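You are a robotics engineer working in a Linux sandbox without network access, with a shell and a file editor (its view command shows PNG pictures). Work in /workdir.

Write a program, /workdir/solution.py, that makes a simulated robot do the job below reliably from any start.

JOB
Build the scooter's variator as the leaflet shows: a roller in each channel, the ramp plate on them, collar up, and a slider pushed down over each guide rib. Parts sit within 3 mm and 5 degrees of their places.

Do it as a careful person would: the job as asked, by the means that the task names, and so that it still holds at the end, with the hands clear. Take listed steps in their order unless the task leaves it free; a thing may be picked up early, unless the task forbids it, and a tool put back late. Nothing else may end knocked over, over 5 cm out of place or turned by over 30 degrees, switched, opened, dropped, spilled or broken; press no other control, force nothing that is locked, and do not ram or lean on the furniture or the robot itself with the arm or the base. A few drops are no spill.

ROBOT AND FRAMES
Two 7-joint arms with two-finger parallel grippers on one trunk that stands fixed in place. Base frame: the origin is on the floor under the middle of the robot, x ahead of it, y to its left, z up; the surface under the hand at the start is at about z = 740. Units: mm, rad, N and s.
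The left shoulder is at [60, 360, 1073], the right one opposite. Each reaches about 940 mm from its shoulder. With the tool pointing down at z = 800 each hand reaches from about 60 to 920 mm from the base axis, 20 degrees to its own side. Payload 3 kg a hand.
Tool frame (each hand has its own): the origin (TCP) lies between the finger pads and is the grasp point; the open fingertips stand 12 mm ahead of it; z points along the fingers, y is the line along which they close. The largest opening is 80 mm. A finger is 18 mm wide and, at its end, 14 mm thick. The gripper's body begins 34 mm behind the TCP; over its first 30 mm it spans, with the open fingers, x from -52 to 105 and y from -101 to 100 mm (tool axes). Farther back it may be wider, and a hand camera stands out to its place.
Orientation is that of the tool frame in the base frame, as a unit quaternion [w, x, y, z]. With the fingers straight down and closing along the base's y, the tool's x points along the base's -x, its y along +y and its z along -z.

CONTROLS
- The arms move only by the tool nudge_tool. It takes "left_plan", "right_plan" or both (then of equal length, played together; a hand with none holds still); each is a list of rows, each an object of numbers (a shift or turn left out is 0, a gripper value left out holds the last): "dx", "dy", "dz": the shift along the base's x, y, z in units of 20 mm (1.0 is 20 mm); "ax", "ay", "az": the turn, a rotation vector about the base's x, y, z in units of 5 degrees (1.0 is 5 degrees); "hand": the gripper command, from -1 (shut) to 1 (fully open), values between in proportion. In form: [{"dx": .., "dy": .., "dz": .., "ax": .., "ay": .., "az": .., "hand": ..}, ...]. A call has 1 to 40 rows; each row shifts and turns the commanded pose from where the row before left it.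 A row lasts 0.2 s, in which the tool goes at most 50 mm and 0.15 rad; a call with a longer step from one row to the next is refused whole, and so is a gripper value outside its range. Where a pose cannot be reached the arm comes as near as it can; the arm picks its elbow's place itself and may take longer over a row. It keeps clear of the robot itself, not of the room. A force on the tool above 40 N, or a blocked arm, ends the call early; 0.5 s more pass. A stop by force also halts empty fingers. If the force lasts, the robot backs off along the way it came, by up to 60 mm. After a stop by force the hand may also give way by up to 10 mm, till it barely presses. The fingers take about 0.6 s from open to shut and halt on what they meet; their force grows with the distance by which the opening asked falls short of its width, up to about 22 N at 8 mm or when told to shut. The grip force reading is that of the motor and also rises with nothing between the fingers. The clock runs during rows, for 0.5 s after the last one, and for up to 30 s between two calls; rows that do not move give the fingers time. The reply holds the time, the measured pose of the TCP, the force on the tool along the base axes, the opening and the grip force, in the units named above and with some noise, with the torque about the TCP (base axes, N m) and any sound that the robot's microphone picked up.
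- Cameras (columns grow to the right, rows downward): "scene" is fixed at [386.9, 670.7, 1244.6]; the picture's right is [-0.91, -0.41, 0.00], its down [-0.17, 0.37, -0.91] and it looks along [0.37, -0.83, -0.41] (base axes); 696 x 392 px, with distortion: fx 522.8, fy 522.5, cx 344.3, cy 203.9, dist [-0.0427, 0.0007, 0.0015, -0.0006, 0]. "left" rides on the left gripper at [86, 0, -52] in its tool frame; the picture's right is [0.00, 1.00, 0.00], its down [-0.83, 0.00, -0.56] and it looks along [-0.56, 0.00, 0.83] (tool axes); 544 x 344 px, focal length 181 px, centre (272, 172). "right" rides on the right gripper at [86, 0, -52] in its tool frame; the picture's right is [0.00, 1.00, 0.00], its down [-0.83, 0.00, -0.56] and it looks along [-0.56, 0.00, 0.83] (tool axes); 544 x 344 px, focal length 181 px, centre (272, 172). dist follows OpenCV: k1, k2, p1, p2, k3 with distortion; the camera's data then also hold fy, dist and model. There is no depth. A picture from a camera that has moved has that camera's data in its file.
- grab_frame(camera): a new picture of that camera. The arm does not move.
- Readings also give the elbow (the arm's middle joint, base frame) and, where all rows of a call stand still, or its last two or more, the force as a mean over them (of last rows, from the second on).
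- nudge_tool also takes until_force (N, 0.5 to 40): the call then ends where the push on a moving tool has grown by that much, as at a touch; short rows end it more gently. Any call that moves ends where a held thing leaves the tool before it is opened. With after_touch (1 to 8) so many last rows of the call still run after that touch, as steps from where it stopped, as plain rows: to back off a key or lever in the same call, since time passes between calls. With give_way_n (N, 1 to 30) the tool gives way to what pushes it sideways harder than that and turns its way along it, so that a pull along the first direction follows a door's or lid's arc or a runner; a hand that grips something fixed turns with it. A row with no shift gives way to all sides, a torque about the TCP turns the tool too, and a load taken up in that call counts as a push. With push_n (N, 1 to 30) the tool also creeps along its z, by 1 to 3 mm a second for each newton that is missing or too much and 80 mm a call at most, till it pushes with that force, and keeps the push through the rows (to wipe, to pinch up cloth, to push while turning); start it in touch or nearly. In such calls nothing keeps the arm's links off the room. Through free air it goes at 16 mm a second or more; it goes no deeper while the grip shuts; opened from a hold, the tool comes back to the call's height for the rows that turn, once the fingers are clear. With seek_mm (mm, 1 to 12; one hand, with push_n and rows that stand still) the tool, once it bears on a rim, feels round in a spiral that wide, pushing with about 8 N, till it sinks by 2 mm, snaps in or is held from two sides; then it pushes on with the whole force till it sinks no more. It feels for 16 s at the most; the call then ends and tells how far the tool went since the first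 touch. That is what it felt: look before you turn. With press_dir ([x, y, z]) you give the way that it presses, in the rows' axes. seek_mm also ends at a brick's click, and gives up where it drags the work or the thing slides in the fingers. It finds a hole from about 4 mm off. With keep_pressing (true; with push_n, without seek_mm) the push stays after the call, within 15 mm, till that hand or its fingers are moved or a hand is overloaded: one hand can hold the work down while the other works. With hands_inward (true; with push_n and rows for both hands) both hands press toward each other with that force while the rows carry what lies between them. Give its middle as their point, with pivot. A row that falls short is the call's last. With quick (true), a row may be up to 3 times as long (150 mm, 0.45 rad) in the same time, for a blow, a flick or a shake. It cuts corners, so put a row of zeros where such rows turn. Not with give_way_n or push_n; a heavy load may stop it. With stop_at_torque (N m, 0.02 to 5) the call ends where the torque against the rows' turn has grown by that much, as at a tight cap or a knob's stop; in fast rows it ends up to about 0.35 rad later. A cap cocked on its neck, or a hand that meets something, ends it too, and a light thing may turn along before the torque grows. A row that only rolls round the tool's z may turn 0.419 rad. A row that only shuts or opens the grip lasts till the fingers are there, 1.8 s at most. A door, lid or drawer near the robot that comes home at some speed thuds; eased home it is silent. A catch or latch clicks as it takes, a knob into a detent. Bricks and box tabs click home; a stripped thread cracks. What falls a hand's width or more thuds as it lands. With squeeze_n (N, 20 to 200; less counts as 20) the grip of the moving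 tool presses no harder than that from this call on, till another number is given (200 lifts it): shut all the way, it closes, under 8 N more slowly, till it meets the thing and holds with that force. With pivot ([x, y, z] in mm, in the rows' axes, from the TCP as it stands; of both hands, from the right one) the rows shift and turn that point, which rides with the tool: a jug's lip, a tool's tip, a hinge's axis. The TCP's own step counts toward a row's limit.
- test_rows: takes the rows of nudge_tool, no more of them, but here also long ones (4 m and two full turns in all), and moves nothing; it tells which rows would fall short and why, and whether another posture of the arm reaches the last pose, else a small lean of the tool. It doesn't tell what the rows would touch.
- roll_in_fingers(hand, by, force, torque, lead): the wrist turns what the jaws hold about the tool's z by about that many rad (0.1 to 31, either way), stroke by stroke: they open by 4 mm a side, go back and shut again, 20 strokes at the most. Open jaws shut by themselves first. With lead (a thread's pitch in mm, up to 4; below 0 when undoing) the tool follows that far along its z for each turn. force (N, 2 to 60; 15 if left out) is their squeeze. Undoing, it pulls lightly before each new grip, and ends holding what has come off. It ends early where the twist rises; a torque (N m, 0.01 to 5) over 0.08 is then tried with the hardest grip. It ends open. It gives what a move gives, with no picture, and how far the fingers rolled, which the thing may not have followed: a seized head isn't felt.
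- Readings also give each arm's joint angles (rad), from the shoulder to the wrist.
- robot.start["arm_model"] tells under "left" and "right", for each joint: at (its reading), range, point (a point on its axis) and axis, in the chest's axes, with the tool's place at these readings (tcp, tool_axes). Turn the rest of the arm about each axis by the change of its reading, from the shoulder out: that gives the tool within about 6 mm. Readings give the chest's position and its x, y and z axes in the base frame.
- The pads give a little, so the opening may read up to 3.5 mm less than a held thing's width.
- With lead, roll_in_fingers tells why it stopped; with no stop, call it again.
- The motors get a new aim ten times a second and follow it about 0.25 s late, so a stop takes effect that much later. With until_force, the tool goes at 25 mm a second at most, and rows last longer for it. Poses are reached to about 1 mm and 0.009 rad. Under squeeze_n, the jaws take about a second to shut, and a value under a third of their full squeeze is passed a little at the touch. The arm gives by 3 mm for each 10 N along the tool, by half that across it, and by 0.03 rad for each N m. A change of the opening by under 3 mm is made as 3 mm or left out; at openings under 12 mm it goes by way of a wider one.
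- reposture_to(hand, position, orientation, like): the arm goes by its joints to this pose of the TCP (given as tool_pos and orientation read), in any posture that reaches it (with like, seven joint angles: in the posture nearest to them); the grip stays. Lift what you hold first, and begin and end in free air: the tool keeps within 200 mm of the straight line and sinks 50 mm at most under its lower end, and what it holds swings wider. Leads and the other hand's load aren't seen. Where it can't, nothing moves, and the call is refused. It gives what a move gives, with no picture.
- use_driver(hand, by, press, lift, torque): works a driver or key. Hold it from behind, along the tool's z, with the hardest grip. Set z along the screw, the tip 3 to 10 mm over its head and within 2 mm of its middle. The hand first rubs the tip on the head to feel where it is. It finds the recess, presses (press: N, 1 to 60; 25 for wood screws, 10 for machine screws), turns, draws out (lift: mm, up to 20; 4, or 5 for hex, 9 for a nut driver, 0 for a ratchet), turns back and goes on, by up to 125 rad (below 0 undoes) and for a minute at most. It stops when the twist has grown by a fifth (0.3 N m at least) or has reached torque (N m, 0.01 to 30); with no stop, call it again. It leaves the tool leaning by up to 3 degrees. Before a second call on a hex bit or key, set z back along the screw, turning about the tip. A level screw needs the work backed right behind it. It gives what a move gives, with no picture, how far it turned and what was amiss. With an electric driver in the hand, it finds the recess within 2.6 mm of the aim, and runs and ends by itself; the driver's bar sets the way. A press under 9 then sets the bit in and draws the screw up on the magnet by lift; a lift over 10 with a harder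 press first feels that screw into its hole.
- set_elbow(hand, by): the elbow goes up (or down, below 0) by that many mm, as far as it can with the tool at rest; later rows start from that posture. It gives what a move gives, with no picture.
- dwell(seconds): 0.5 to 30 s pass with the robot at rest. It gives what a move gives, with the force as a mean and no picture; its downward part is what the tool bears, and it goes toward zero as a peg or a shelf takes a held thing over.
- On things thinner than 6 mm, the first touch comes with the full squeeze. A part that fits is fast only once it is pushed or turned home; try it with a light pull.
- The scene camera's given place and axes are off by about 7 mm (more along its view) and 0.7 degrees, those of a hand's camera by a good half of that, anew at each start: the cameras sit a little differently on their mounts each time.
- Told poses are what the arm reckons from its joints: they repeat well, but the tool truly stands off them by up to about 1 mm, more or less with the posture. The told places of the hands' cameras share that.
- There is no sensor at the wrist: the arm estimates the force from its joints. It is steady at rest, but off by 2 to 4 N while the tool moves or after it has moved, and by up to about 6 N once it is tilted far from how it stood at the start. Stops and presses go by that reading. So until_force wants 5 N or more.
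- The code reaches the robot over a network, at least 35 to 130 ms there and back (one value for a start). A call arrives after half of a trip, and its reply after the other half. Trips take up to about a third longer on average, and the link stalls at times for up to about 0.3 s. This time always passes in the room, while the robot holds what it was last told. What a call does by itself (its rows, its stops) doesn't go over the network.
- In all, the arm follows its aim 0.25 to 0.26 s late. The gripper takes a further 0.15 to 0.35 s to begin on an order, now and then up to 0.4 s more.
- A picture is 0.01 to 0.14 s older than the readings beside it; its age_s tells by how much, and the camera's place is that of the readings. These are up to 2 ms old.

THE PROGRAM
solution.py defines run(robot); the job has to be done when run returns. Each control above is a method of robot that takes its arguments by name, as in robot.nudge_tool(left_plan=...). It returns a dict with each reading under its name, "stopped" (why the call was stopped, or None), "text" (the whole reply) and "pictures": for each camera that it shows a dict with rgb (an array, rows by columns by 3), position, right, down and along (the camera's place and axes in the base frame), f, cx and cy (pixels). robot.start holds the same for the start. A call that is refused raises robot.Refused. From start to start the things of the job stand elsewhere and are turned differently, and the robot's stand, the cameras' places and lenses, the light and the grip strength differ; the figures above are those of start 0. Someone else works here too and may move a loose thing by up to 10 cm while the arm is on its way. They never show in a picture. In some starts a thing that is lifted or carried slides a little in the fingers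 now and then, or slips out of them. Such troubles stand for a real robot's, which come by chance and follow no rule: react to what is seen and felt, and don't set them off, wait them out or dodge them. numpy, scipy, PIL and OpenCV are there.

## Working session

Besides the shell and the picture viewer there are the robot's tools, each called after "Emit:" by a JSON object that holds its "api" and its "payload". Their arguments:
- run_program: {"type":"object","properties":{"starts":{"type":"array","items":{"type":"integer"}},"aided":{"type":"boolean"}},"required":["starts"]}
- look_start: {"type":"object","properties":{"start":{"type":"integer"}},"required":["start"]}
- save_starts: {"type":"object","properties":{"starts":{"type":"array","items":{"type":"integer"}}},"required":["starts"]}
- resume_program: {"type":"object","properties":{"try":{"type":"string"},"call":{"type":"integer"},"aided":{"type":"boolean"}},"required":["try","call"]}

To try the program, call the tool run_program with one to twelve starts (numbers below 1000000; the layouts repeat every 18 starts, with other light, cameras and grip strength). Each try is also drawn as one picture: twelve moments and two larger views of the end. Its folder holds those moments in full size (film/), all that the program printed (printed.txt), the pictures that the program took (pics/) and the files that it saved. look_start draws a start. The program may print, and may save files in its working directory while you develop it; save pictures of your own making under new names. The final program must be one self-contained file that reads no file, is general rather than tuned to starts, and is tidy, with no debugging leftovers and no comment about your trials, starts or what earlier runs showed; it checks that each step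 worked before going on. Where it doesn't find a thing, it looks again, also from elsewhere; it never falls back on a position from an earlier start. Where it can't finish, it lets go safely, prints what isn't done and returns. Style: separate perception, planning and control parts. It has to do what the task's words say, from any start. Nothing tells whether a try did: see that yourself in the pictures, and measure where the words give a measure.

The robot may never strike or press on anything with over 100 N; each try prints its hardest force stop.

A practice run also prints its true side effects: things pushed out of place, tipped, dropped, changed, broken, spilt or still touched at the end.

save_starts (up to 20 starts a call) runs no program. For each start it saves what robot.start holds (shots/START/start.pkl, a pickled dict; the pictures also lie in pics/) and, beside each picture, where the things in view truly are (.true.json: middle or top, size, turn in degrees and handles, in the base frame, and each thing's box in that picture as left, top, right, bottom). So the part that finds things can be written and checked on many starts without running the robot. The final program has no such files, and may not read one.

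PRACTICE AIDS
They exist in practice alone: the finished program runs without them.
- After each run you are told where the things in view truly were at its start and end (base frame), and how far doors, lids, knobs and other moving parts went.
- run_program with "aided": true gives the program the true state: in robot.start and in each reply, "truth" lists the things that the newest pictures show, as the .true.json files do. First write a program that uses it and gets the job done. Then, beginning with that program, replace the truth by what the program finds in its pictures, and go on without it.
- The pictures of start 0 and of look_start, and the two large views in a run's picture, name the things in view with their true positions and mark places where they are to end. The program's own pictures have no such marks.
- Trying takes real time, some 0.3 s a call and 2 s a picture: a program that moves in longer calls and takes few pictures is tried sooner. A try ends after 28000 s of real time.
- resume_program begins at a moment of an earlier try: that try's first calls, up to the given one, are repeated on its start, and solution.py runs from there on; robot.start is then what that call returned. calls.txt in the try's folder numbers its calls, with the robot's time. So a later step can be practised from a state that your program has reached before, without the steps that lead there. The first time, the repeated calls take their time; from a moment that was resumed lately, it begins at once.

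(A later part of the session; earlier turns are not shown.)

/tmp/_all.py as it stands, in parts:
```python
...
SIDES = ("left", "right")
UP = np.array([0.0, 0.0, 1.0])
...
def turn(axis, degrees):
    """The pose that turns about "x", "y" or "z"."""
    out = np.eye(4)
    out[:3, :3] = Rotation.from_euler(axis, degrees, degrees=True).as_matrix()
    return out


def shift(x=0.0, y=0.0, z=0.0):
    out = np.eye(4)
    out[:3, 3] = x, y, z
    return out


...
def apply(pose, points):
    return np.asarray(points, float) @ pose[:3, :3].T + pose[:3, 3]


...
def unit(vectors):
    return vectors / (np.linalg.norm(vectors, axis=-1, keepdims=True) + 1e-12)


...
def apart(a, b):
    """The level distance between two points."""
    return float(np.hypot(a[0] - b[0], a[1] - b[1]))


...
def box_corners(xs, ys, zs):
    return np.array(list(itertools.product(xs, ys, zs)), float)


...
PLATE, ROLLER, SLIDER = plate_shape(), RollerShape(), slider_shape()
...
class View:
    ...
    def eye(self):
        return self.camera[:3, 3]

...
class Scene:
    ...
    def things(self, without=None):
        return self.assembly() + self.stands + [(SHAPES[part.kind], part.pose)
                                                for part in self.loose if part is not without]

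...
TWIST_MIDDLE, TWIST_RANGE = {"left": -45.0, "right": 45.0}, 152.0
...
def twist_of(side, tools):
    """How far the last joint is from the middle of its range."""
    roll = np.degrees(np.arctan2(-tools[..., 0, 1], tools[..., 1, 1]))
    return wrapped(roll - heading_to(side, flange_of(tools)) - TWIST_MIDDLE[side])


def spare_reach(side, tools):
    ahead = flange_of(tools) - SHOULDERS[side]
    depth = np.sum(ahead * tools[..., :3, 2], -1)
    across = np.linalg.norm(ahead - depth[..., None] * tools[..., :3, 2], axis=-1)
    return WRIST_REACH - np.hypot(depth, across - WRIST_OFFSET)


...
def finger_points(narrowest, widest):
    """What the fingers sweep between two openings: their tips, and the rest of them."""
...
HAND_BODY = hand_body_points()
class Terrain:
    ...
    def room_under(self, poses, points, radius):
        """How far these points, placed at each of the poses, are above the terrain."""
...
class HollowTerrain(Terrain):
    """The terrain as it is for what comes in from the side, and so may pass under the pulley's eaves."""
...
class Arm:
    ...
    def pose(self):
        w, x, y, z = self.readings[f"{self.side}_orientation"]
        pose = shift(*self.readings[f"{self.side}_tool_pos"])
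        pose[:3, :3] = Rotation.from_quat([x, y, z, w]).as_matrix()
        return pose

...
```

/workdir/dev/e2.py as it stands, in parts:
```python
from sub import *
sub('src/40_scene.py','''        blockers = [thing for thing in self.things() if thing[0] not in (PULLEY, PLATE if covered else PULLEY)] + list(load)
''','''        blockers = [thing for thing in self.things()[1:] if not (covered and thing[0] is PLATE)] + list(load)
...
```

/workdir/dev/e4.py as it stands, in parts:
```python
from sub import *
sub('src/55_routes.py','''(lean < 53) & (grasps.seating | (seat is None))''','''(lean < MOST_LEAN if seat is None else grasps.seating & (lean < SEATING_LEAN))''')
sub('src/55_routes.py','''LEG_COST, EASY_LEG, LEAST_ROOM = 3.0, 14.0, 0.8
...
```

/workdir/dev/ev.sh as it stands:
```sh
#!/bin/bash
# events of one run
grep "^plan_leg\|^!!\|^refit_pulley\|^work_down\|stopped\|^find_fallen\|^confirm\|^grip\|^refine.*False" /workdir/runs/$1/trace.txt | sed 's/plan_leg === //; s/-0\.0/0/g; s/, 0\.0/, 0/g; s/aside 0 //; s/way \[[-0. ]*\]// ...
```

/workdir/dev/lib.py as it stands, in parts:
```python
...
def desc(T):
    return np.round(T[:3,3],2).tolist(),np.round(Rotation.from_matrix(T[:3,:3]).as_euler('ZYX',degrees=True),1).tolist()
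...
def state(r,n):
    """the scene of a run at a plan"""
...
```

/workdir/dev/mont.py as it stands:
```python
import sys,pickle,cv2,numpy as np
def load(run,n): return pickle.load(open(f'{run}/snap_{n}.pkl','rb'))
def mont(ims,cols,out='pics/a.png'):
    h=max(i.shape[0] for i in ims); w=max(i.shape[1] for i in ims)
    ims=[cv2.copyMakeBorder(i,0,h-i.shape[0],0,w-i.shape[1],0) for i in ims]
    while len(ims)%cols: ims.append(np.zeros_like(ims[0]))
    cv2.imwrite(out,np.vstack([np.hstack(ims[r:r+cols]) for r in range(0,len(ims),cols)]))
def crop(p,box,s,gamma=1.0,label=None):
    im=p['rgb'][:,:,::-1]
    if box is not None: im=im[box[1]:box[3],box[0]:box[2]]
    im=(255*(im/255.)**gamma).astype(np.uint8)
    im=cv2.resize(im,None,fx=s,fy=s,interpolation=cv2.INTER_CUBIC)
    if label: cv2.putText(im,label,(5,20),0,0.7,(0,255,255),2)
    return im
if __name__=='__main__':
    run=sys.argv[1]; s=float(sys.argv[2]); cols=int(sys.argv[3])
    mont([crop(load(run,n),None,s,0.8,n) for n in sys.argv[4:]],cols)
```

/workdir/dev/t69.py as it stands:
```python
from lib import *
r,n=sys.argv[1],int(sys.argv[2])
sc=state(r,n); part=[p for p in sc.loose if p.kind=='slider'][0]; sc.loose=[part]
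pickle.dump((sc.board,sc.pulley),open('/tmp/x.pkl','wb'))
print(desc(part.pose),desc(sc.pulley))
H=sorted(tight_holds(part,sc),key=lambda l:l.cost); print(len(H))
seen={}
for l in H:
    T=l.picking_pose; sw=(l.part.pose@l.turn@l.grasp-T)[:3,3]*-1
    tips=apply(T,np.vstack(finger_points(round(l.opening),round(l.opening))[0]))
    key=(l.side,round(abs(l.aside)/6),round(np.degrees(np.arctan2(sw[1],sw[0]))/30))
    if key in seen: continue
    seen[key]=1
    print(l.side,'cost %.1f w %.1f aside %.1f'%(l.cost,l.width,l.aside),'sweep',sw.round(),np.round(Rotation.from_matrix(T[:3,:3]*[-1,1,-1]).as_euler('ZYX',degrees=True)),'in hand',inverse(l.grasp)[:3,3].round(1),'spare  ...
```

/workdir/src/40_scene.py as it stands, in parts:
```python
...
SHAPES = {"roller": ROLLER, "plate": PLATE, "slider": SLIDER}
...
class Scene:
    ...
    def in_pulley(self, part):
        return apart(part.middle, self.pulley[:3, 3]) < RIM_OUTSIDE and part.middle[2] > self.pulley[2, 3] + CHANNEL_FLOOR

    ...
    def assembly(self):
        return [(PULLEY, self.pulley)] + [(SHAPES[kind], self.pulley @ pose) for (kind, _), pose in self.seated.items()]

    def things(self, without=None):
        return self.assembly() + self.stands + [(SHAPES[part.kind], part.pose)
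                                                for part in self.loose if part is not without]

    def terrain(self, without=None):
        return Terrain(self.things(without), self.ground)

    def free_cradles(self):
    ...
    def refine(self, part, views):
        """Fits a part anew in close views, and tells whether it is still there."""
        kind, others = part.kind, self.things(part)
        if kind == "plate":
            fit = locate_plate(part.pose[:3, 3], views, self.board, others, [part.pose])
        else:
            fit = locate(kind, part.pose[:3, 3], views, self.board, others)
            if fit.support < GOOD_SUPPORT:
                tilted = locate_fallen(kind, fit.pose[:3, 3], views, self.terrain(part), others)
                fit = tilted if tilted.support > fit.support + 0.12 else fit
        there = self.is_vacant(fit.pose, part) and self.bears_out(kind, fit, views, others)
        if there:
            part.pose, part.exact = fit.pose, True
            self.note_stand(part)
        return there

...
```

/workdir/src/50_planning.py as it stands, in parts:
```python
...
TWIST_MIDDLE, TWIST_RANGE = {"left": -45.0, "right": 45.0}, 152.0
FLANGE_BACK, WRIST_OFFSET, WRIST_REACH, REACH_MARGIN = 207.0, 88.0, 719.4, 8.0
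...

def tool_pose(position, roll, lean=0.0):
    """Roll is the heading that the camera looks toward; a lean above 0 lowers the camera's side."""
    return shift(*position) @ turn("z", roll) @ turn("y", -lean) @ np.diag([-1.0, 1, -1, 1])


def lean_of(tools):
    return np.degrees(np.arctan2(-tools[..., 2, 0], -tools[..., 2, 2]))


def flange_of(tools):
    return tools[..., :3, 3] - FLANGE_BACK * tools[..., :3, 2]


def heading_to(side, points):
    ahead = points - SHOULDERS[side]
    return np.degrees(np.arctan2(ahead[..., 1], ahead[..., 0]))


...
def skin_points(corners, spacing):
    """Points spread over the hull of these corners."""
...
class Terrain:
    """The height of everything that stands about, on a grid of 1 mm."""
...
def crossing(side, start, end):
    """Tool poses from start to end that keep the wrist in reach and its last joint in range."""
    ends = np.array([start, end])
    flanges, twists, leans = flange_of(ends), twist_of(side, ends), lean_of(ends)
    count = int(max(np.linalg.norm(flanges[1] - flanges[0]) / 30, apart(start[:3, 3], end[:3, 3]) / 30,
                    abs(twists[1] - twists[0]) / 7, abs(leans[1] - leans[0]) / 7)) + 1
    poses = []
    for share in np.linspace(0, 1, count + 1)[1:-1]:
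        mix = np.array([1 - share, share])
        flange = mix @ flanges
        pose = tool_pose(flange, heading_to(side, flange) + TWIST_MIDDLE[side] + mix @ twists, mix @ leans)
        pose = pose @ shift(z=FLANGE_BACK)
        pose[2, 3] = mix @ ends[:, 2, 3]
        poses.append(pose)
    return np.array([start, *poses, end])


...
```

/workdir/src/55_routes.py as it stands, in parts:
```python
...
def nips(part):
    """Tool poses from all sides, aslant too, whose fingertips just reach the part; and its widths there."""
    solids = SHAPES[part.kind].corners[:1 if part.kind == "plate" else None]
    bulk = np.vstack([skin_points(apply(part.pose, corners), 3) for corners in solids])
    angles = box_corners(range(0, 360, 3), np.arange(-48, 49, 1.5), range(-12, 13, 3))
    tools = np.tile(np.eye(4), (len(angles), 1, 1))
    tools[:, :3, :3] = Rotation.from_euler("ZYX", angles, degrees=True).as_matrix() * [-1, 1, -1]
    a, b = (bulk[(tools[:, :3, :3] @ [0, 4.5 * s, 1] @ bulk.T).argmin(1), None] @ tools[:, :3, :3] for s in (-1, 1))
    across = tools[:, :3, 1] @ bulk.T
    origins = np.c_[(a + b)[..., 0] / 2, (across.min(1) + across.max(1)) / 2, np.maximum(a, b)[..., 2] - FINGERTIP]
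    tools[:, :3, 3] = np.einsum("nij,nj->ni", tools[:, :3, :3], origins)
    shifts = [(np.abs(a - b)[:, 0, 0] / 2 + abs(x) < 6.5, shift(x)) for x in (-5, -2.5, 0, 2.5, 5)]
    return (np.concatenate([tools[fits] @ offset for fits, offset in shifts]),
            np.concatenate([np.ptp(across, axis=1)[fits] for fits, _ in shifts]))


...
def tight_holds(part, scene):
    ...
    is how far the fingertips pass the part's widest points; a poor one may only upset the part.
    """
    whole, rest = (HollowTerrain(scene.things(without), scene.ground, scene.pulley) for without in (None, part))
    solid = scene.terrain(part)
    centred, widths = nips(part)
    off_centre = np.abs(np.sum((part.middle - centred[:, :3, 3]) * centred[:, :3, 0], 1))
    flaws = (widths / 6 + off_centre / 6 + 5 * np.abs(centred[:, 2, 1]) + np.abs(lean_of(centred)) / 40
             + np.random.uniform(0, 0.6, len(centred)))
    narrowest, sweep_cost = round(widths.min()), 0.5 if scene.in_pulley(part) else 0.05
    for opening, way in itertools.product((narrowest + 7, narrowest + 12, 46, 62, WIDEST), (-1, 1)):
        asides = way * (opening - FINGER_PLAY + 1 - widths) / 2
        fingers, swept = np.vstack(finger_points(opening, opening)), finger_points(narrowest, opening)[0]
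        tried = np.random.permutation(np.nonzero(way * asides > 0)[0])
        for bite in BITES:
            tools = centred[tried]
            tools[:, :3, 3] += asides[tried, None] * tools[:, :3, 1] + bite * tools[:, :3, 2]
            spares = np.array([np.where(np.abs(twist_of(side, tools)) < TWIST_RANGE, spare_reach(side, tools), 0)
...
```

```bash
cd /workdir/dev; timeout 560 python -u t69.py 35_119 453 | cut -c1-200; ./ev.sh 035_start119 220 | tail -50
```

```text
([859.41, -20.67, 763.18], [-96.9, -0.0, 0.0]) ([769.22, -50.02, 754.16], [60.3, -0.0, -0.0])
115
left cost 9.9 w 14.0 aside -30.5 sweep [ 1. 30. -3.] [180.  24.   6.] in hand [-0.8 -0.4 17.9] spare 2.8 tip z 4.0
left cost 11.2 w 14.0 aside -21.5 sweep [ 2. 21. -4.] [180.  24.  12.] in hand [-0.8 -0.8 19.2] spare 4.2 tip z 0.5
left cost 13.7 w 14.5 aside 13.3 sweep [ 2. 13. -3.] [ -6. -22. -12.] in hand [-7.1  0.8 20.7] spare 3.8 tip z 2.0
left cost 20.5 w 17.7 aside 0.6 sweep [ 0.  1. -0.] [-18. -30. -12.] in hand [ 4.2  0.8 19.3] spare 3.4 tip z 9.3
left cost 21.3 w 18.4 aside -0.3 sweep [-0. -0.  0.] [-21. -30. -12.] in hand [ 4.2  0.8 19.5] spare 2.4 tip z 9.7
right cost 21.5 w 14.9 aside 13.0 sweep [ -1. -13.  -2.] [174.  17.  -9.] in hand [ 0.7  0.3 23.4] spare 4.0 tip z 10.1
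confirm False ([639.2, -173.6, 763.3], [-102.1, 0, 0]) sup 0.01 
!! assemble the slider is no longer where it was
refit_pulley True ([769.2, -50.5, 754.5], [59.7, 0, 0]) sup 0.67 (3.6s)
slider right w17 from ([627.8, -40.0, 763.3], [154.5, 0, 0]) seat 1 cost 5.0 lean 0->-0 target [731. -50. 811.]  
confirm True ([628.8, -39.7, 763.3], [155.3, 0, 0]) sup 0.80 
grip found ([628.8, -39.7, 763.3], [155.3, 0, 0]) held ([0.3, 0, 13.8], [180.0, 0, 180.0]) plan [0, 0, 13.0] 
refit_pulley True ([769.5, -50.8, 754.3], [59.7, 0, 0]) sup 0.71 (2.0s)
work_down True [0.9 0.1 0.2] 
slider right w17 from ([615.9, -219.8, 761.2], [-75.6, -90.0, 0]) seat None cost 20.2 lean -45->45 target [616. -10. 763.]  (6.1s)
confirm True ([616.2, -219.3, 761.3], [-75.1, -90.0, 0]) sup 0.68 
grip found ([616.2, -219.3, 761.3], [-75.1, -90.0, 0]) held ([-1.3, 0, 12.7], [0.0, 45.0, 180.0]) plan [-1.0, 0, 11.8] 
slider right w17 from ([616.1, -10.4, 763.2], [179.7, 0, 0]) seat 2 cost 5.1 lean -0->0 target [788. -84. 811.]  
confirm True ([615.7, -10.2, 763.3], [179.7, 0, 0]) sup 0.70 
grip found ([615.7, -10.2, 763.3], [179.7, 0, 0]) held ([-0.3, 0, 12.6], [0.0, 0, 180.0]) plan [0, 0, 13.0] 
refit_pulley True ([769.2, -50.0, 754.2], [60.3, 0, 0]) sup 0.67 (2.1s)
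work_down True [ 0.8  0.4 -0.4] 
slider left w14 aside -30 from ([859.4, -20.7, 763.2], [-96.9, 0, 0]) seat None cost 10.0 lean -24->-24 target [669. -10. 763.]  (9.6s)
confirm True ([859.4, -20.7, 763.2], [-96.9, 0, 0]) sup 0.24 
!! grip the fingers did not get hold of the slider
!! assemble the fingers did not get hold of the slider
refit_pulley True ([769.4, -50.4, 754.3], [61.0, 0, 0]) sup 0.56 (4.0s)
slider left w18 aside -29 from ([869.8, -13.4, 778.3], [0.4, 3.0, 93.5]) seat None cost 6.5 lean -34->-34 target [669. -10. 764.]  (21.6s)
confirm True ([869.8, -13.4, 778.3], [0.4, 3.0, 93.5]) sup 0.08 
!! grip the fingers did not get hold of the slider
!! assemble the fingers did not get hold of the slider
refit_pulley True ([769.1, -50.3, 754.5], [60.8, 0, 0]) sup 0.58 (4.1s)
refine slider False ([869.8, -13.4, 778.3], [0.4, 3.0, 93.5]) 
slider left w19 aside -19 from ([866.0, -7.1, 760.3], [-97.5, -90.0, 0]) seat None cost 12.0 lean -27->-27 target [669. -10. 760.]  (9.4s)
confirm True ([866.0, -7.1, 760.3], [-97.5, -90.0, 0]) sup 0.24 
!! grip the fingers did not get hold of the slider
!! assemble the fingers did not get hold of the slider
refit_pulley True ([769.3, -50.3, 754.2], [60.8, 0, 0]) sup 0.58 (4.3s)
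refine slider False ([866.0, -7.1, 760.3], [-97.5, -90.0, 0]) (3.5s)
slider left w21 aside -27 from ([886.2, 13.9, 761.0], [-126.9, -90.0, 0]) seat None cost 8.0 lean -44->-44 target [669. -10. 760.]  (10.8s)
confirm True ([885.4, 13.7, 761.0], [-128.2, -90.0, 0]) sup 0.43 
!! grip the fingers did not get hold of the slider
!! assemble the fingers did not get hold of the slider
refit_pulley True ([769.3, -50.3, 754.2], [61.0, 0, 0]) sup 0.57 (4.1s)
refine slider False ([885.4, 13.7, 761.0], [-128.2, -90.0, 0]) (3.1s)
!! plan_leg there is no way to take hold of the slider
!! assemble there is no way to take hold of the slider
refit_pulley True ([769.3, -50.5, 754.4], [60.9, 0, 0]) sup 0.60 (4.0s)
!! plan_leg there is no way to take hold of the slider
!! assemble there is no way to take hold of the slider
refit_pulley True ([769.7, -50.0, 754.6], [61.2, 0, 0]) sup 0.69 (4.0s)
!! plan_leg there is no way to take hold of the slider
!! assemble there is no way to take hold of the slider
refit_pulley True ([769.2, -50.3, 754.2], [60.9, 0, 0]) sup 0.59 (4.3s)
!! plan_leg there is no way to take hold of the slider
!! assemble there is no way to take hold of the slider
```

```bash
cd /workdir/dev; ./ev.sh 035_start124 220 | tail -50; cat hook.py hook2.py hook3.py | head -150
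```

```text
refit_pulley True ([768.7, 50.9, 755.0], [60.2, 0, 0]) sup 0.68 (3.7s)
slider right w17 from ([824.4, -206.2, 763.7], [68.3, 0, 0]) seat 1 cost 5.6 lean 0->-0 target [730.  51. 811.]  
confirm True ([824.5, -206.9, 763.9], [69.9, 0, 0]) sup 0.83 
grip found ([824.5, -206.9, 763.9], [69.9, 0, 0]) held ([0.3, 0, 13.7], [180.0, 0, 180.0]) plan [0, 0, 13.0] 
refit_pulley True ([769.0, 50.8, 754.7], [60.1, 0, 0]) sup 0.66 (1.9s)
work_down True [0.5 0.5 1.1] 
slider left w17 from ([599.2, -54.1, 763.6], [-27.0, 0, 0]) seat 0 cost 5.2 lean -0->0 target [788.  84. 811.]  
confirm True ([599.8, -55.1, 763.6], [-27.1, 0, 0]) sup 0.85 
grip found ([599.8, -55.1, 763.6], [-27.1, 0, 0]) held ([-0.5, 0, 13.6], [0.0, 0, 180.0]) plan [0, 0, 13.0] 
refit_pulley True ([769.3, 49.2, 753.9], [58.6, 0, 0]) sup 0.73 (2.1s)
work_down False [0.7 0.7 4.7] 
!! assemble the slider did not go down its rib
refit_pulley True ([769.0, 49.7, 754.8], [57.8, 0, 0]) sup 0.76 (2.1s)
  #281 t528.5 l n10 d[0.0, 0, -8.0]  {'until_force': 6} -> [600.8, -55.0, 781.8] F[0.3, 2.7, 2.7] gap 16.1 37.4 j3 0.4 stopped in row 6 (left hand):  
refit_pulley True ([768.9, 49.8, 754.4], [57.6, 0, 0]) sup 0.72 (3.8s)
slider left w17 from ([599.8, -53.6, 763.6], [-26.1, 0, 0]) seat 0 cost 5.3 lean 0->-0 target [789.  82. 811.]  
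confirm True ([599.3, -54.2, 763.6], [-27.4, 0, 0]) sup 0.85 
grip found ([599.3, -54.2, 763.6], [-27.4, 0, 0]) held ([0.4, 0, 13.8], [180.0, 0, 180.0]) plan [0, 0, 13.0] 
refit_pulley True ([769.0, 49.9, 754.2], [57.3, 0, 0]) sup 0.68 (2.0s)
work_down True [-0.6 -0.5  0.5] 
slider left w14 aside -21 from ([868.8, 41.6, 763.0], [-125.5, 0, 0]) seat None cost 6.1 lean -27->-27 target [669.  10. 763.]  (9.4s)
confirm True ([868.5, 41.9, 763.0], [-125.3, 0, 0]) sup 0.67 
!! grip the fingers did not get hold of the slider
!! assemble the fingers did not get hold of the slider
refit_pulley True ([769.1, 49.6, 754.4], [57.5, 0, 0]) sup 0.72 (3.7s)
slider left w18 aside -11 from ([879.4, 48.9, 771.6], [-122.4, -88.4, 2.2]) seat None cost 6.5 lean -29->-29 target [669.  10. 760.]  (19.4s)
confirm True ([880.4, 52.5, 771.5], [-122.1, -88.4, 2.2]) sup 0.31 
!! grip the fingers did not get hold of the slider
!! assemble the fingers did not get hold of the slider
refit_pulley True ([769.1, 49.4, 754.4], [57.5, 0, 0]) sup 0.71 (3.8s)
refine slider False ([880.4, 52.5, 771.5], [-122.1, -88.4, 2.2]) (4.0s)
slider left w19 aside -28 from ([882.2, 51.2, 760.1], [-120.5, -90.0, 0]) seat None cost 8.0 lean -33->-33 target [669.  10. 760.]  (10.3s)
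confirm True ([881.5, 51.5, 760.1], [-119.8, -90.0, 0]) sup 0.61 
!! grip the fingers did not get hold of the slider
!! assemble the fingers did not get hold of the slider
refit_pulley True ([769.0, 49.5, 754.3], [57.6, 0, 0]) sup 0.71 (4.4s)
refine slider False ([881.5, 51.5, 760.1], [-119.8, -90.0, 0]) (3.3s)
slider left w16 aside -30 from ([914.2, 77.7, 748.9], [53.1, 0, -90.0]) seat None cost 9.7 lean -44->-44 target [669.  10. 763.]  (9.3s)
confirm True ([913.6, 78.2, 748.8], [53.9, 0, -90.0]) sup 0.79 
grip found ([913.6, 78.2, 748.8], [53.9, 0, -90.0]) held ([-2.5, 1.4, 17.0], [-69.0, -18.8, 130.0]) plan [-3.1, 1.4, 17.0] 
slider right w12 from ([670.8, 9.9, 763.1], [58.3, 0, -90.0]) seat None cost 20.1 lean -45->45 target [616.  10. 763.]  (6.8s)
confirm True ([670.3, 10.9, 763.1], [59.4, 0, -90.0]) sup 0.72 
grip found ([670.3, 10.9, 763.1], [59.4, 0, -90.0]) held ([2.8, 0, 12.1], [-90.0, 0, 135.0]) plan [3.0, 0, 12.0] 
  #514 t1095.6 r n10 d[0.0, 0, -8.0]  {'until_force': 6} -> [608.9, 9.8, 773.9] F[3.1, 0.7, -0.3] gap 11.5 37.5 j3 0.9 stopped in row 10 (right hand):  
slider left w17 from ([615.3, 9.8, 763.1], [-89.8, 0, 0]) seat 2 cost 6.1 lean 8->8 target [787.  16. 811.]  
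confirm True ([615.7, 9.5, 763.1], [-90.4, 0, 0]) sup 0.71 
grip found ([615.7, 9.5, 763.1], [-90.4, 0, 0]) held ([0.6, 0, 15.0], [180.0, -7.5, 180.0]) plan [0.6, 0, 14.2] 
refit_pulley True ([769.4, 49.6, 754.4], [57.7, 0, 0]) sup 0.67 (2.3s)
work_down True [ 0.4  0.2 -0.3] 
refit_pulley True ([769.2, 49.5, 754.2], [58.1, 0, 0]) sup 0.74 (4.5s)


# ---- development only ----
import pickle, time, re, warnings
warnings.simplefilter("ignore")
def desc(T):
    return np.round(T[:3,3],1).tolist(),np.round(Rotation.from_matrix(T[:3,:3]).as_euler('ZYX',degrees=True),1).tolist()
class Spy:
    def __init__(s, robot):
        s._r = robot; s.start = robot.start; s.Refused = robot.Refused; s.n = 0; s.log = open('trace.txt', 'w'); s.truth = {}
    def __getattr__(s, name):
        f = getattr(s._r, name)
        def call(**kw):
            r = f(**kw); s.n += 1
            if name in ('nudge_tool',):
                for side in SIDES:
                    if side + '_plan' in kw:
                        rows = kw[side + '_plan']
                        d = [round(20 * sum(q.get(k, 0) for q in rows), 1) for k in ('dx', 'dy', 'dz')]
                        hand = [round((q['hand'] + 1) * 40, 1) for q in rows if 'hand' in q]
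                        extra = [l for l in r['text'].split('\n') if not re.match(r'(time|left|right|chest|stopped|stops)[ _:]', l)]
                        s.log.write(f"  #{s.n} t{r['time']} {side[0]} n{len(rows)} d{[float(x) for x in d]} {hand or ''} { {k: v for k, v in kw.items() if 'plan' not in k} or ''} -> {r[side + '_tool_pos']} F{r[side + '_ft_force']} gap {r[side + '_finger_gap']} {r[side + '_finger_force']} j3 {r[side + '_joint angles'][2]:.1f} {(r['stopped'] or '').split(';')[0]} {extra or ''}\n")
            if name == 'reposture_to': s.log.write(f"** reposture #{s.n} {kw['hand']} {r[kw['hand'] + '_joint angles']} {r['stopped']}\n")
            if name == 'test_rows': s.log.write(f"  #{s.n} test {r['text'][:200]}\n")
            if r.get('truth') and name == 'grab_frame': s.truth = r['truth']
            s.log.flush()
            return r
        return call
SPY = [None]
def note(*a):
    SPY[0].log.write(' '.join(str(x) for x in a) + '\n'); SPY[0].log.flush()
_look = Arm.look
def _spy_look(self):
    v = _look(self)
    n = SPY[0].n
    pickle.dump(dict(png=cv2.imencode('.png', v.rgb)[1], f=v.focal, cx=v.centre[0], cy=v.centre[1], tool=v.tool, gap=v.gap, mount=v.mount, side=self.side, truth=SPY[0].truth), open(f'view_{n:03d}.pkl', 'wb'))
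    note(f'  #{n} look', self.side, np.round(v.tool[:3,3],1), 'roll %.0f lean %.0f' % (yaw_of(v.tool @ turn('y',180)), lean_of(v.tool)), 'gap', self.gap)
    return v
Arm.look = _spy_look


def _wrap(owner,name,fmt):
    f=getattr(owner,name) if owner else globals()[name]
    def g(*a,**k):
        t=time.process_time()
        try: r=f(*a,**k)
        except Setback as e:
            note('!!',name,e); raise
        dt=time.process_time()-t
        m=fmt(r,*a,**k)
        if m: note(name,m,'(%.1fs)'%dt if dt>1.5 else '')
        return r
    if owner: setattr(owner,name,g)
    else: globals()[name]=g
def _state(sc): 
    return dict(board=sc.board,pulley=sc.pulley,loose=[(p.kind,p.pose,p.exact) for p in sc.loose],seated=sc.seated,stands=[('c' if s is CRADLE else s.corners[0],p) for s,p in sc.stands])
_pl=plan_leg
def plan_leg(kind,sc):
    pickle.dump(_state(sc),open(f'state_{SPY[0].n:03d}.pkl','wb')); return _pl(kind,sc)
def _leg(l,kind,sc):
    return f'=== {kind} {l.side} w{l.width:.0f} aside {l.aside:.0f} from {desc(l.part.pose)} seat {l.seat} cost {l.cost:.1f} lean {lean_of(l.picking_pose):.0f}->{lean_of(l.target@l.grasp):.0f} target {np.round(l.target[:3,3])} way {np.round(l.way_out)}'
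_wrap(None,'plan_leg',_leg)
_wrap(None,'calibrate_mount',lambda r,v:f'{desc(inverse(NOMINAL_MOUNT)@r[0])} {r[1]:.2f}')
_wrap(Scene,'find_loose',lambda r,s,*v:str([(p.kind[0],np.round(p.pose[:3,3]).astype(int).tolist(),int(p.exact)) for p in s.loose]))
_wrap(Scene,'refine',lambda r,s,p,v:f'{p.kind} {r} {desc(p.pose)}')
_br=Scene.bears_out
def _bo(s,k,fit,views,o):
    r=_br(s,k,fit,views,o); note('   bears_out',k,r,'sup %.2f'%fit.support,desc(fit.pose)); return r
Scene.bears_out=_bo
_fit=fit_shape; LASTFIT=[None]
def fit_shape(*a,**k):
    LASTFIT[0]=_fit(*a,**k); return LASTFIT[0]
_wrap(Scene,'refit_pulley',lambda r,s,*a:f'{r} {desc(s.pulley)} sup {LASTFIT[0].support:.2f}')
_wrap(Scene,'fit_in_seat',lambda r,s,k,n,v:f'{k} {n} {desc(inverse(s.pulley@SEATS[k][n])@r[0].pose)} sup {r[0].support:.2f} len {r[0].length:.0f} col {r[1]:.2f}')
_wrap(Job,'grip',lambda r,s,arm,leg:f'found {desc(leg.part.pose)} held {desc(arm.load.held)} plan {desc(inverse(leg.grasp))[0]}')
def _aim(r,s,arm,leg,h):
    v=LAST[0]; k=leg.part.kind; held=arm.load.held
    f=fit_shape(SHAPES[k],v.tool@held,[v],(2,.3,2,2,6,2),frame=v.tool)
    pickle.dump(dict(held=held,kind=k,seat=leg.seat,**_state(s.scene)),open(f'held_{SPY[0].n:03d}.pkl','wb'))
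    return f'in hand {desc(inverse(v.tool)@f.pose@inverse(held)@shift(*held[:3,3]))} vs {desc(held)[0]} sup {f.support:.2f}'
_wrap(Job,'aim_at_seat',_aim)
_wrap(Job,'work_down',lambda r,s,arm,home,t:f'{r} {(arm.pose-home)[:3,3].round(1)}')
_wrap(Scene,'confirm',lambda r,s,p,v:f'{r} {desc(p.pose)} sup {LASTFIT[0].support:.2f}')
for _n in ('assemble','inspect','take_stock'): _wrap(Job,_n,lambda r,*a:'done')
LAST=[None]
_wrap(Arm,'look',lambda r,s:LAST.__setitem__(0,r))
_wrap(Scene,'find_fallen',lambda r,s,k,v:f'{k} {[desc(p.pose) for p in s.loose if s.in_pulley(p)]}')
MOST_IN_A_ROW=5
_run=run
def run(robot):
    SPY[0]=Spy(robot); t=time.time()
    _run(SPY[0])
    print('calls',SPY[0].n,'real %.0f'%(time.time()-t),'cpu %.0f'%time.process_time())


# ---- development only: lets parts fall on purpose, to practise the recovery ----
_follow=Arm.follow
JOB=[None]
_init=Job.__init__
def _jinit(s,r): _init(s,r); JOB[0]=s
Job.__init__=_jinit
SEATING=[False]
_aim2=Job.aim_at_seat
def _daim(s,*a):
    SEATING[0]=True
    try: return _aim2(s,*a)
    finally: SEATING[0]=False
Job.aim_at_seat=_daim
def _dfollow(self,path,goal,gap=None,**k):
    if self.load and SEATING[0] and DROPS.get(self.load.kind):
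        k=self.load.kind; d=DROPS[k].pop(0)
        if d is None: return _follow(self,path,goal,gap)
        self.aim=self.pose
        rows=self.rows_through(path[:1],20.0); p=self.aim[:3,3].copy()
        more=self.rows_through(path[1:],LOADED_STEP)
        at=p+20*np.cumsum([[r.get(a,0) for a in ('dx','dy','dz')] for r in more],0)
        i=int(np.abs(np.hypot(*(at-goal[:3,3])[:,:2].T)-d).argmin())
        more=more[:i+1]+[{},dict(hand=float((self.gap+8)/40-1)),{},{}]; self.load=None
        self.play(rows+more+[{}]); self.aim=self.pose
        note('** dropped',k,'about',np.round(at[i]))
        raise Setback('dropped on purpose')
    return _follow(self,path,goal,gap,**k)
Arm.follow=_dfollow
def _truth(r,s):
    return 'truth '+str([(t['name'].split()[-1 if 'roller' not in t['name'] else 0][0],[int(x) for x in t['centre']]) for t in SPY[0].truth if 'centre' in t and 'variator' not in t['name']])+' loose '+str([(p.kind[0],np.round(p.pose[:3,3]).astype(int).tolist()) for p in s.scene.loose])+' seated '+str(len(s.scene.seated))
_wrap(Job,'take_stock',_truth)
_assemble=Job.assemble
def _dassemble(s):
    try: return _assemble(s)
    except Setback as e:
        if 'to be had' in str(e) or 'no way' in str(e): print('gave up:',e); return
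        raise
Job.assemble=_dassemble
_fp=find_pulley
def find_pulley(overview,board):
    try: return _fp(overview,board)
    except Setback:
        place=apply(board,(0,25,0))
        guesses=[shift(*place)@turn('z',yaw) for yaw in range(0,120,8)]
        fits=[fit_shape(PULLEY,g,overview.views,(3,3,2,FIXED,FIXED,5),(5,4,3,2,1.5),[(PLATE,g@SEATS['plate'][0])]) for g in guesses]
        return max(fits,key=lambda f:f.support).pose
_explore=Job.explore
def _dexplore(s):
    v=_explore(s); s.inspect()
    if ('plate',0) in s.scene.seated:
        for n in range(6): s.scene.seated['roller',n]=ROLLER_SEATS[n]
    return v
Job.explore=_dexplore
```

```bash
cd /workdir/dev; cat > t70.py <<'EOF'
from lib import *
r,n=sys.argv[1],int(sys.argv[2])
sc=state(r,n); part=[p for p in sc.loose if p.kind=='slider'][0]; sc.loose=[part]
if len(sys.argv)>3: part.pose[:2,3]=float(sys.argv[3]),float(sys.argv[4])
print(desc(part.pose),desc(sc.pulley))
whole,rest=(HollowTerrain(sc.things(w),sc.ground,sc.pulley) for w in (None,part))
bulk=np.vstack([apply(part.pose,c) for c in SLIDER.corners]); c=part.pose[:3,3]; B=sc.board[2,3]
pad=np.array([(x,0,z) for x in np.arange(-8.5,8.6,1) for z in np.arange(-5,12.1,1) if abs(x)+z<18.2])
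def poses(P):
    T=np.tile(np.eye(4),(len(P),1,1)); T[:,:3,:3]=Rotation.from_euler('ZYX',P[:,:3],degrees=True).as_matrix()*[-1,1,-1]
    T[:,:3,3]=c+np.einsum('nij,nj->ni',T[:,:3,:3],P[:,3:]); return T
def score(P,side,op,rad,mr,H):
    T=poses(P); sp=np.where(np.abs(twist_of(side,T))<TWIST_RANGE,spare_reach(side,T),-50)
    pen=np.maximum(0,mr-sp)
    loc=np.einsum('nij,nki->nkj',T[:,:3,:3],bulk[None]-T[:,None,:3,3])
    pen+=np.maximum(0,np.abs(loc[...,1]).max(1)-op/2+1.5)
    s=np.where(P[:,4]>0,-1,1)
    pts=pad[None]+np.array([0,1,0])*(s*op/2)[:,None,None]
    W=np.einsum('nij,nkj->nki',T[:,:3,:3],pts)+T[:,None,:3,3]
    out=unit(np.cross(T[:,:3,1],UP)); out*=np.sign(np.sum(out*T[:,:3,2],1))[:,None]
    cover=(np.einsum('nki,ni->nk',W-c,out)-3*np.maximum(0,W[...,2]-B-H)).max(1)
    back=(np.einsum('nki,ni->nk',c-W,out)-3*np.maximum(0,W[...,2]-B-H)).max(1)
    cover=np.minimum(cover,back)
    val=cover-4*pen
    ok=val>-45
    pb=np.maximum(0,0.5-rest.room_under(T[ok],HAND_BODY[HAND_BODY[:,2]>-101][::2],rad))+np.maximum(0,0.5-rest.room_under(T[ok],np.vstack(finger_points(op,op))[::3],0))
    val[ok]-=2*pb; val[~ok]-=100
    return val
for rad,mr in ((2,2),(0,1)):
  for side in SIDES:
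    for op in (24,46,80):
        res=[]
        for y0 in (-60,-15,30,120,165,210):
            best=np.array([[y0,25 if y0>90 else -25,0,0,0,-18.]])
            for spread in np.geomspace(1,.03,9):
                P=np.random.normal(best[np.random.randint(len(best),size=350)],spread*np.array([25,10,10,5,op/4,5]))
                P=np.vstack([P,best]); v=score(P,side,op,rad,mr,9); best=P[np.argsort(-v)[:12]]
            res.append((v.max(),best[0]))
        res.sort(key=lambda a:-a[0])
        print('rad',rad,side,op,' | '.join('%.1f %s'%(v,b.round().astype(int)) for v,b in res[:2]),flush=True)
EOF
(timeout 560 python -u t70.py 35_119 453 > /tmp/a.txt &  timeout 560 python -u t70.py 35_124 340 > /tmp/b.txt; wait); cat /tmp/a.txt /tmp/b.txt
```

```text
([859.41, -20.67, 763.18], [-96.9, -0.0, 0.0]) ([769.22, -50.02, 754.16], [60.3, -0.0, -0.0])
rad 2 left 24 5.3 [174  31  24   6   1 -13] | 5.0 [171  32  25   7   1 -13]
rad 2 left 46 6.3 [170  31  20   7   1 -14] | 6.2 [169  31  20   7   1 -14]
rad 2 left 80 6.7 [-14 -31 -17  -8  -1 -17] | 5.9 [-11 -30 -20  -9  -3 -19]
rad 2 right 24 4.3 [169  13 -23   2  -1 -15] | 4.2 [168  14 -22   4  -1 -16]
rad 2 right 46 7.8 [171  15 -21   3  -1 -16] | 7.7 [169  14 -23   3  -3 -17]
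rad 2 right 80 7.7 [178  19 -15   5   0 -18] | 7.6 [184  20 -17   5  -5 -18]
rad 0 left 24 5.8 [171  30  22   6   0 -12] | 5.8 [171  30  21   6   0 -12]
rad 0 left 46 6.9 [-13 -31 -18  -6  -2 -13] | 6.5 [171  29  18   6   0 -14]
rad 0 left 80 6.2 [168  37  20  11   0 -17] | 6.1 [168  33  21  10   2 -18]
rad 0 right 24 7.1 [166  13 -22   3   0 -15] | 5.6 [167  14 -21   4  -1 -15]
rad 0 right 46 7.8 [170  14 -22   3  -2 -17] | 7.7 [168  13 -22   3  -1 -18]
rad 0 right 80 7.5 [-21  -9  23  -3   4 -25] | 7.4 [174  16 -18   5  -2 -20]
([868.83, 41.59, 762.98], [-125.5, -0.0, -0.0]) ([769.04, 49.87, 754.16], [57.3, -0.0, -0.0])
rad 2 left 24 3.3 [-30 -34 -21  -8  -1 -13] | -1.3 [-31 -32 -20  -2  -3 -13]
rad 2 left 46 7.5 [210   9  22   2   0 -19] | 6.9 [ 35  -4 -27  -2  -1 -22]
rad 2 left 80 7.6 [211  10  22   4   1 -25] | 7.5 [ 30  -9 -22  -3  -3 -24]
rad 2 right 24 -15.8 [146  10 -35  -5   0 -25] | -18.3 [ 10 -35  30   1   1 -24]
rad 2 right 46 4.7 [138  10 -36   5   0 -27] | 1.8 [142   8 -37   2  -1 -28]
rad 2 right 80 -1.1 [140  17 -43   9 -20 -26] | -8.1 [ 18 -38  23  -4   1 -27]
rad 0 left 24 5.1 [-28 -32 -22  -5  -1 -12] | 4.8 [213   8  23   2   2 -15]
rad 0 left 46 7.6 [ 36  -3 -27  -1  -7 -18] | 7.5 [202  11  21   3   1 -18]
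rad 0 left 80 7.6 [ 35  -7 -24  -3  -8 -24] | 7.4 [144  20 -19   6  -2 -21]
rad 0 right 24 -11.1 [142   7 -36  -4   0 -25] | -12.8 [188  43 -32   7  -1 -19]
rad 0 right 46 -2.9 [189  42 -31   7  -1 -20] | -3.9 [189  43 -32   8  -1 -21]
rad 0 right 80 3.1 [142  16 -32  10  -4 -31] | -2.8 [ 11 -40  29 -10   2 -25]
```

```bash
cd /workdir; cp -r src /tmp/src_before_tilt; cat dev/sub.py; python - <<'EOF'
import sys; sys.path.insert(0,'dev')
import re
def sub(f,a,b):
    s=open('src/'+f).read(); assert s.count(a)==1,(f,a,s.count(a)); open('src/'+f,'w').write(s.replace(a,b))
sub('50_planning.py','''def tool_pose(position, roll, lean=0.0):
    """Roll is the heading that the camera looks toward; a lean above 0 lowers the camera's side."""
    return shift(*position) @ turn("z", roll) @ turn("y", -lean) @ np.diag([-1.0, 1, -1, 1])
''','''def tool_pose(position, roll, lean=0.0, tilt=0.0):
    """Roll is the heading that the camera looks toward, lean lowers the camera's side, and tilt one finger."""
    return shift(*position) @ turn("z", roll) @ turn("x", tilt) @ turn("y", -lean) @ np.diag([-1.0, 1, -1, 1])
''')
sub('50_planning.py','''    flanges, twists, leans = flange_of(ends), twist_of(side, ends), lean_of(ends)
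    count = int(max(np.linalg.norm(flanges[1] - flanges[0]) / 30, apart(start[:3, 3], end[:3, 3]) / 30,
                    abs(twists[1] - twists[0]) / 7, abs(leans[1] - leans[0]) / 7)) + 1
''','''    flanges, angles = flange_of(ends), np.c_[twist_of(side, ends), lean_of(ends), np.degrees(np.arcsin(ends[:, 2, 1]))]
    count = int(max(np.linalg.norm(flanges[1] - flanges[0]) / 30, apart(start[:3, 3], end[:3, 3]) / 30,
                    np.abs(angles[1] - angles[0]).max() / 7)) + 1
''')
sub('50_planning.py','''        flange = mix @ flanges
        pose = tool_pose(flange, heading_to(side, flange) + TWIST_MIDDLE[side] + mix @ twists, mix @ leans)
        pose = pose @ shift(z=FLANGE_BACK)
''','''        flange, (twist, lean, tilt) = mix @ flanges, mix @ angles
        pose = tool_pose(flange, heading_to(side, flange) + TWIST_MIDDLE[side] + twist, lean, tilt) @ shift(z=FLANGE_BACK)
''')
sub('55_routes.py','''    bulk = np.vstack([skin_points(apply(part.pose, corners), 3) for corners in solids])
    angles = box_corners(range(0, 360, 3), np.arange(-48, 49, 1.5), range(-12, 13, 3))
''','''    bulk = apply(part.pose, np.vstack(solids))
    angles = box_corners(range(0, 360, 3), np.arange(-48, 49, 1.5), range(-24, 25, 3))
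''')
sub('55_routes.py','''    a, b = (bulk[(tools[:, :3, :3] @ [0, 4.5 * s, 1] @ bulk.T).argmin(1), None] @ tools[:, :3, :3] for s in (-1, 1))
''','''    onsets = (4.5 * np.minimum(s * tools[:, :3, 1], [1, 1, 0]) + tools[:, :3, 2] for s in (-1, 1))
    a, b = (bulk[(onset @ bulk.T).argmin(1), None] @ tools[:, :3, :3] for onset in onsets)
''')
sub('55_routes.py','0.5 if scene.in_pulley(part) else 0.05','0.5 if scene.in_pulley(part) else 0.2')
sub('40_scene.py','''    def things(self, without=None):
        return self.assembly() + self.stands + [(SHAPES[part.kind], part.pose)
                                                for part in self.loose if part is not without]

    def terrain(self, without=None):
        return Terrain(self.things(without), self.ground)
''','''    def things(self, *without):
        return self.assembly() + self.stands + [(SHAPES[part.kind], part.pose) for part in self.loose if part not in without]

    def terrain(self, *without):
        return Terrain(self.things(*without), self.ground)
''')
sub('40_scene.py','''        kind, others = part.kind, self.things(part)
        if kind == "plate":''','''        unsure = [other for other in self.loose if other is part or not other.exact]
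        kind, others = part.kind, self.things(*unsure)
        if kind == "plate":''')
sub('40_scene.py','views, self.terrain(part), others)','views, self.terrain(*unsure), others)')
EOF
cd dev; (timeout 560 python -u t69.py 35_119 453 > /tmp/a.txt &  timeout 560 python -u t69.py 35_124 340 > /tmp/b.txt; wait); head -12 /tmp/a.txt; head -12 /tmp/b.txt
```

```text
def sub(p,a,b,cnt=1):
    p='/workdir/'+p
    s=open(p).read(); assert a in s,(p,a); open(p,'w').write(s.replace(a,b,cnt))
def between(p,a,b,new):
    p='/workdir/'+p
    s=open(p).read(); i=s.index(a); j=s.index(b,i) if b else len(s); open(p,'w').write(s[:i]+new+s[j:])
([859.41, -20.67, 763.18], [-96.9, -0.0, 0.0]) ([769.22, -50.02, 754.16], [60.3, -0.0, -0.0])
131
left cost 12.7 w 18.8 aside -0.1 sweep [-0. -0.  0.] [-15. -32. -21.] in hand [ 4.4  1.3 12.7] spare 1.1 tip z 0.7
left cost 12.8 w 18.8 aside 0.1 sweep [ 0.  0. -0.] [-15. -32. -21.] in hand [ 4.4  1.3 12.7] spare 1.1 tip z 0.6
left cost 14.6 w 14.0 aside -21.5 sweep [ 2. 21. -4.] [180.  24.  12.] in hand [-0.8 -0.8 19.2] spare 4.2 tip z 0.5
left cost 15.8 w 14.1 aside -30.4 sweep [ 2. 30. -4.] [180.  23.   9.] in hand [-0.5 -0.6 17.4] spare 1.5 tip z -0.5
left cost 16.2 w 14.5 aside 13.3 sweep [ 2. 13. -3.] [ -6. -22. -12.] in hand [-7.1  0.8 20.7] spare 3.8 tip z 2.0
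([868.83, 41.59, 762.98], [-125.5, -0.0, -0.0]) ([769.04, 49.87, 754.16], [57.3, -0.0, -0.0])
153
left cost 9.3 w 14.4 aside -21.3 sweep [11. 18. -2.] [153.  27.   6.] in hand [-1.4 -0.4 15.2] spare 5.0 tip z 3.1
left cost 11.3 w 14.2 aside -13.4 sweep [ 7. 11. -2.] [153.  27.  12.] in hand [-1.4 -0.8 19.5] spare 4.5 tip z 3.7
left cost 13.4 w 14.3 aside 30.4 sweep [16. 26. -4.] [-27. -28.  -9.] in hand [ 1.7  0.6 18. ] spare 4.7 tip z 0.2
left cost 15.2 w 15.1 aside -21.0 sweep [10. 18. -4.] [156.  27.  12.] in hand [ 1.  -0.8 19.7] spare 7.5 tip z -0.1
left cost 18.7 w 15.6 aside 1.7 sweep [ 1.  1. -1.] [-30. -31. -21.] in hand [-0.2  1.3 23.3] spare 7.6 tip z 5.9
left cost 19.0 w 12.1 aside 0.9 sweep [-1. -1. -0.] [144.  21.   0.] in hand [-0.2  0.  24.9] spare 2.3 tip z 18.6
```

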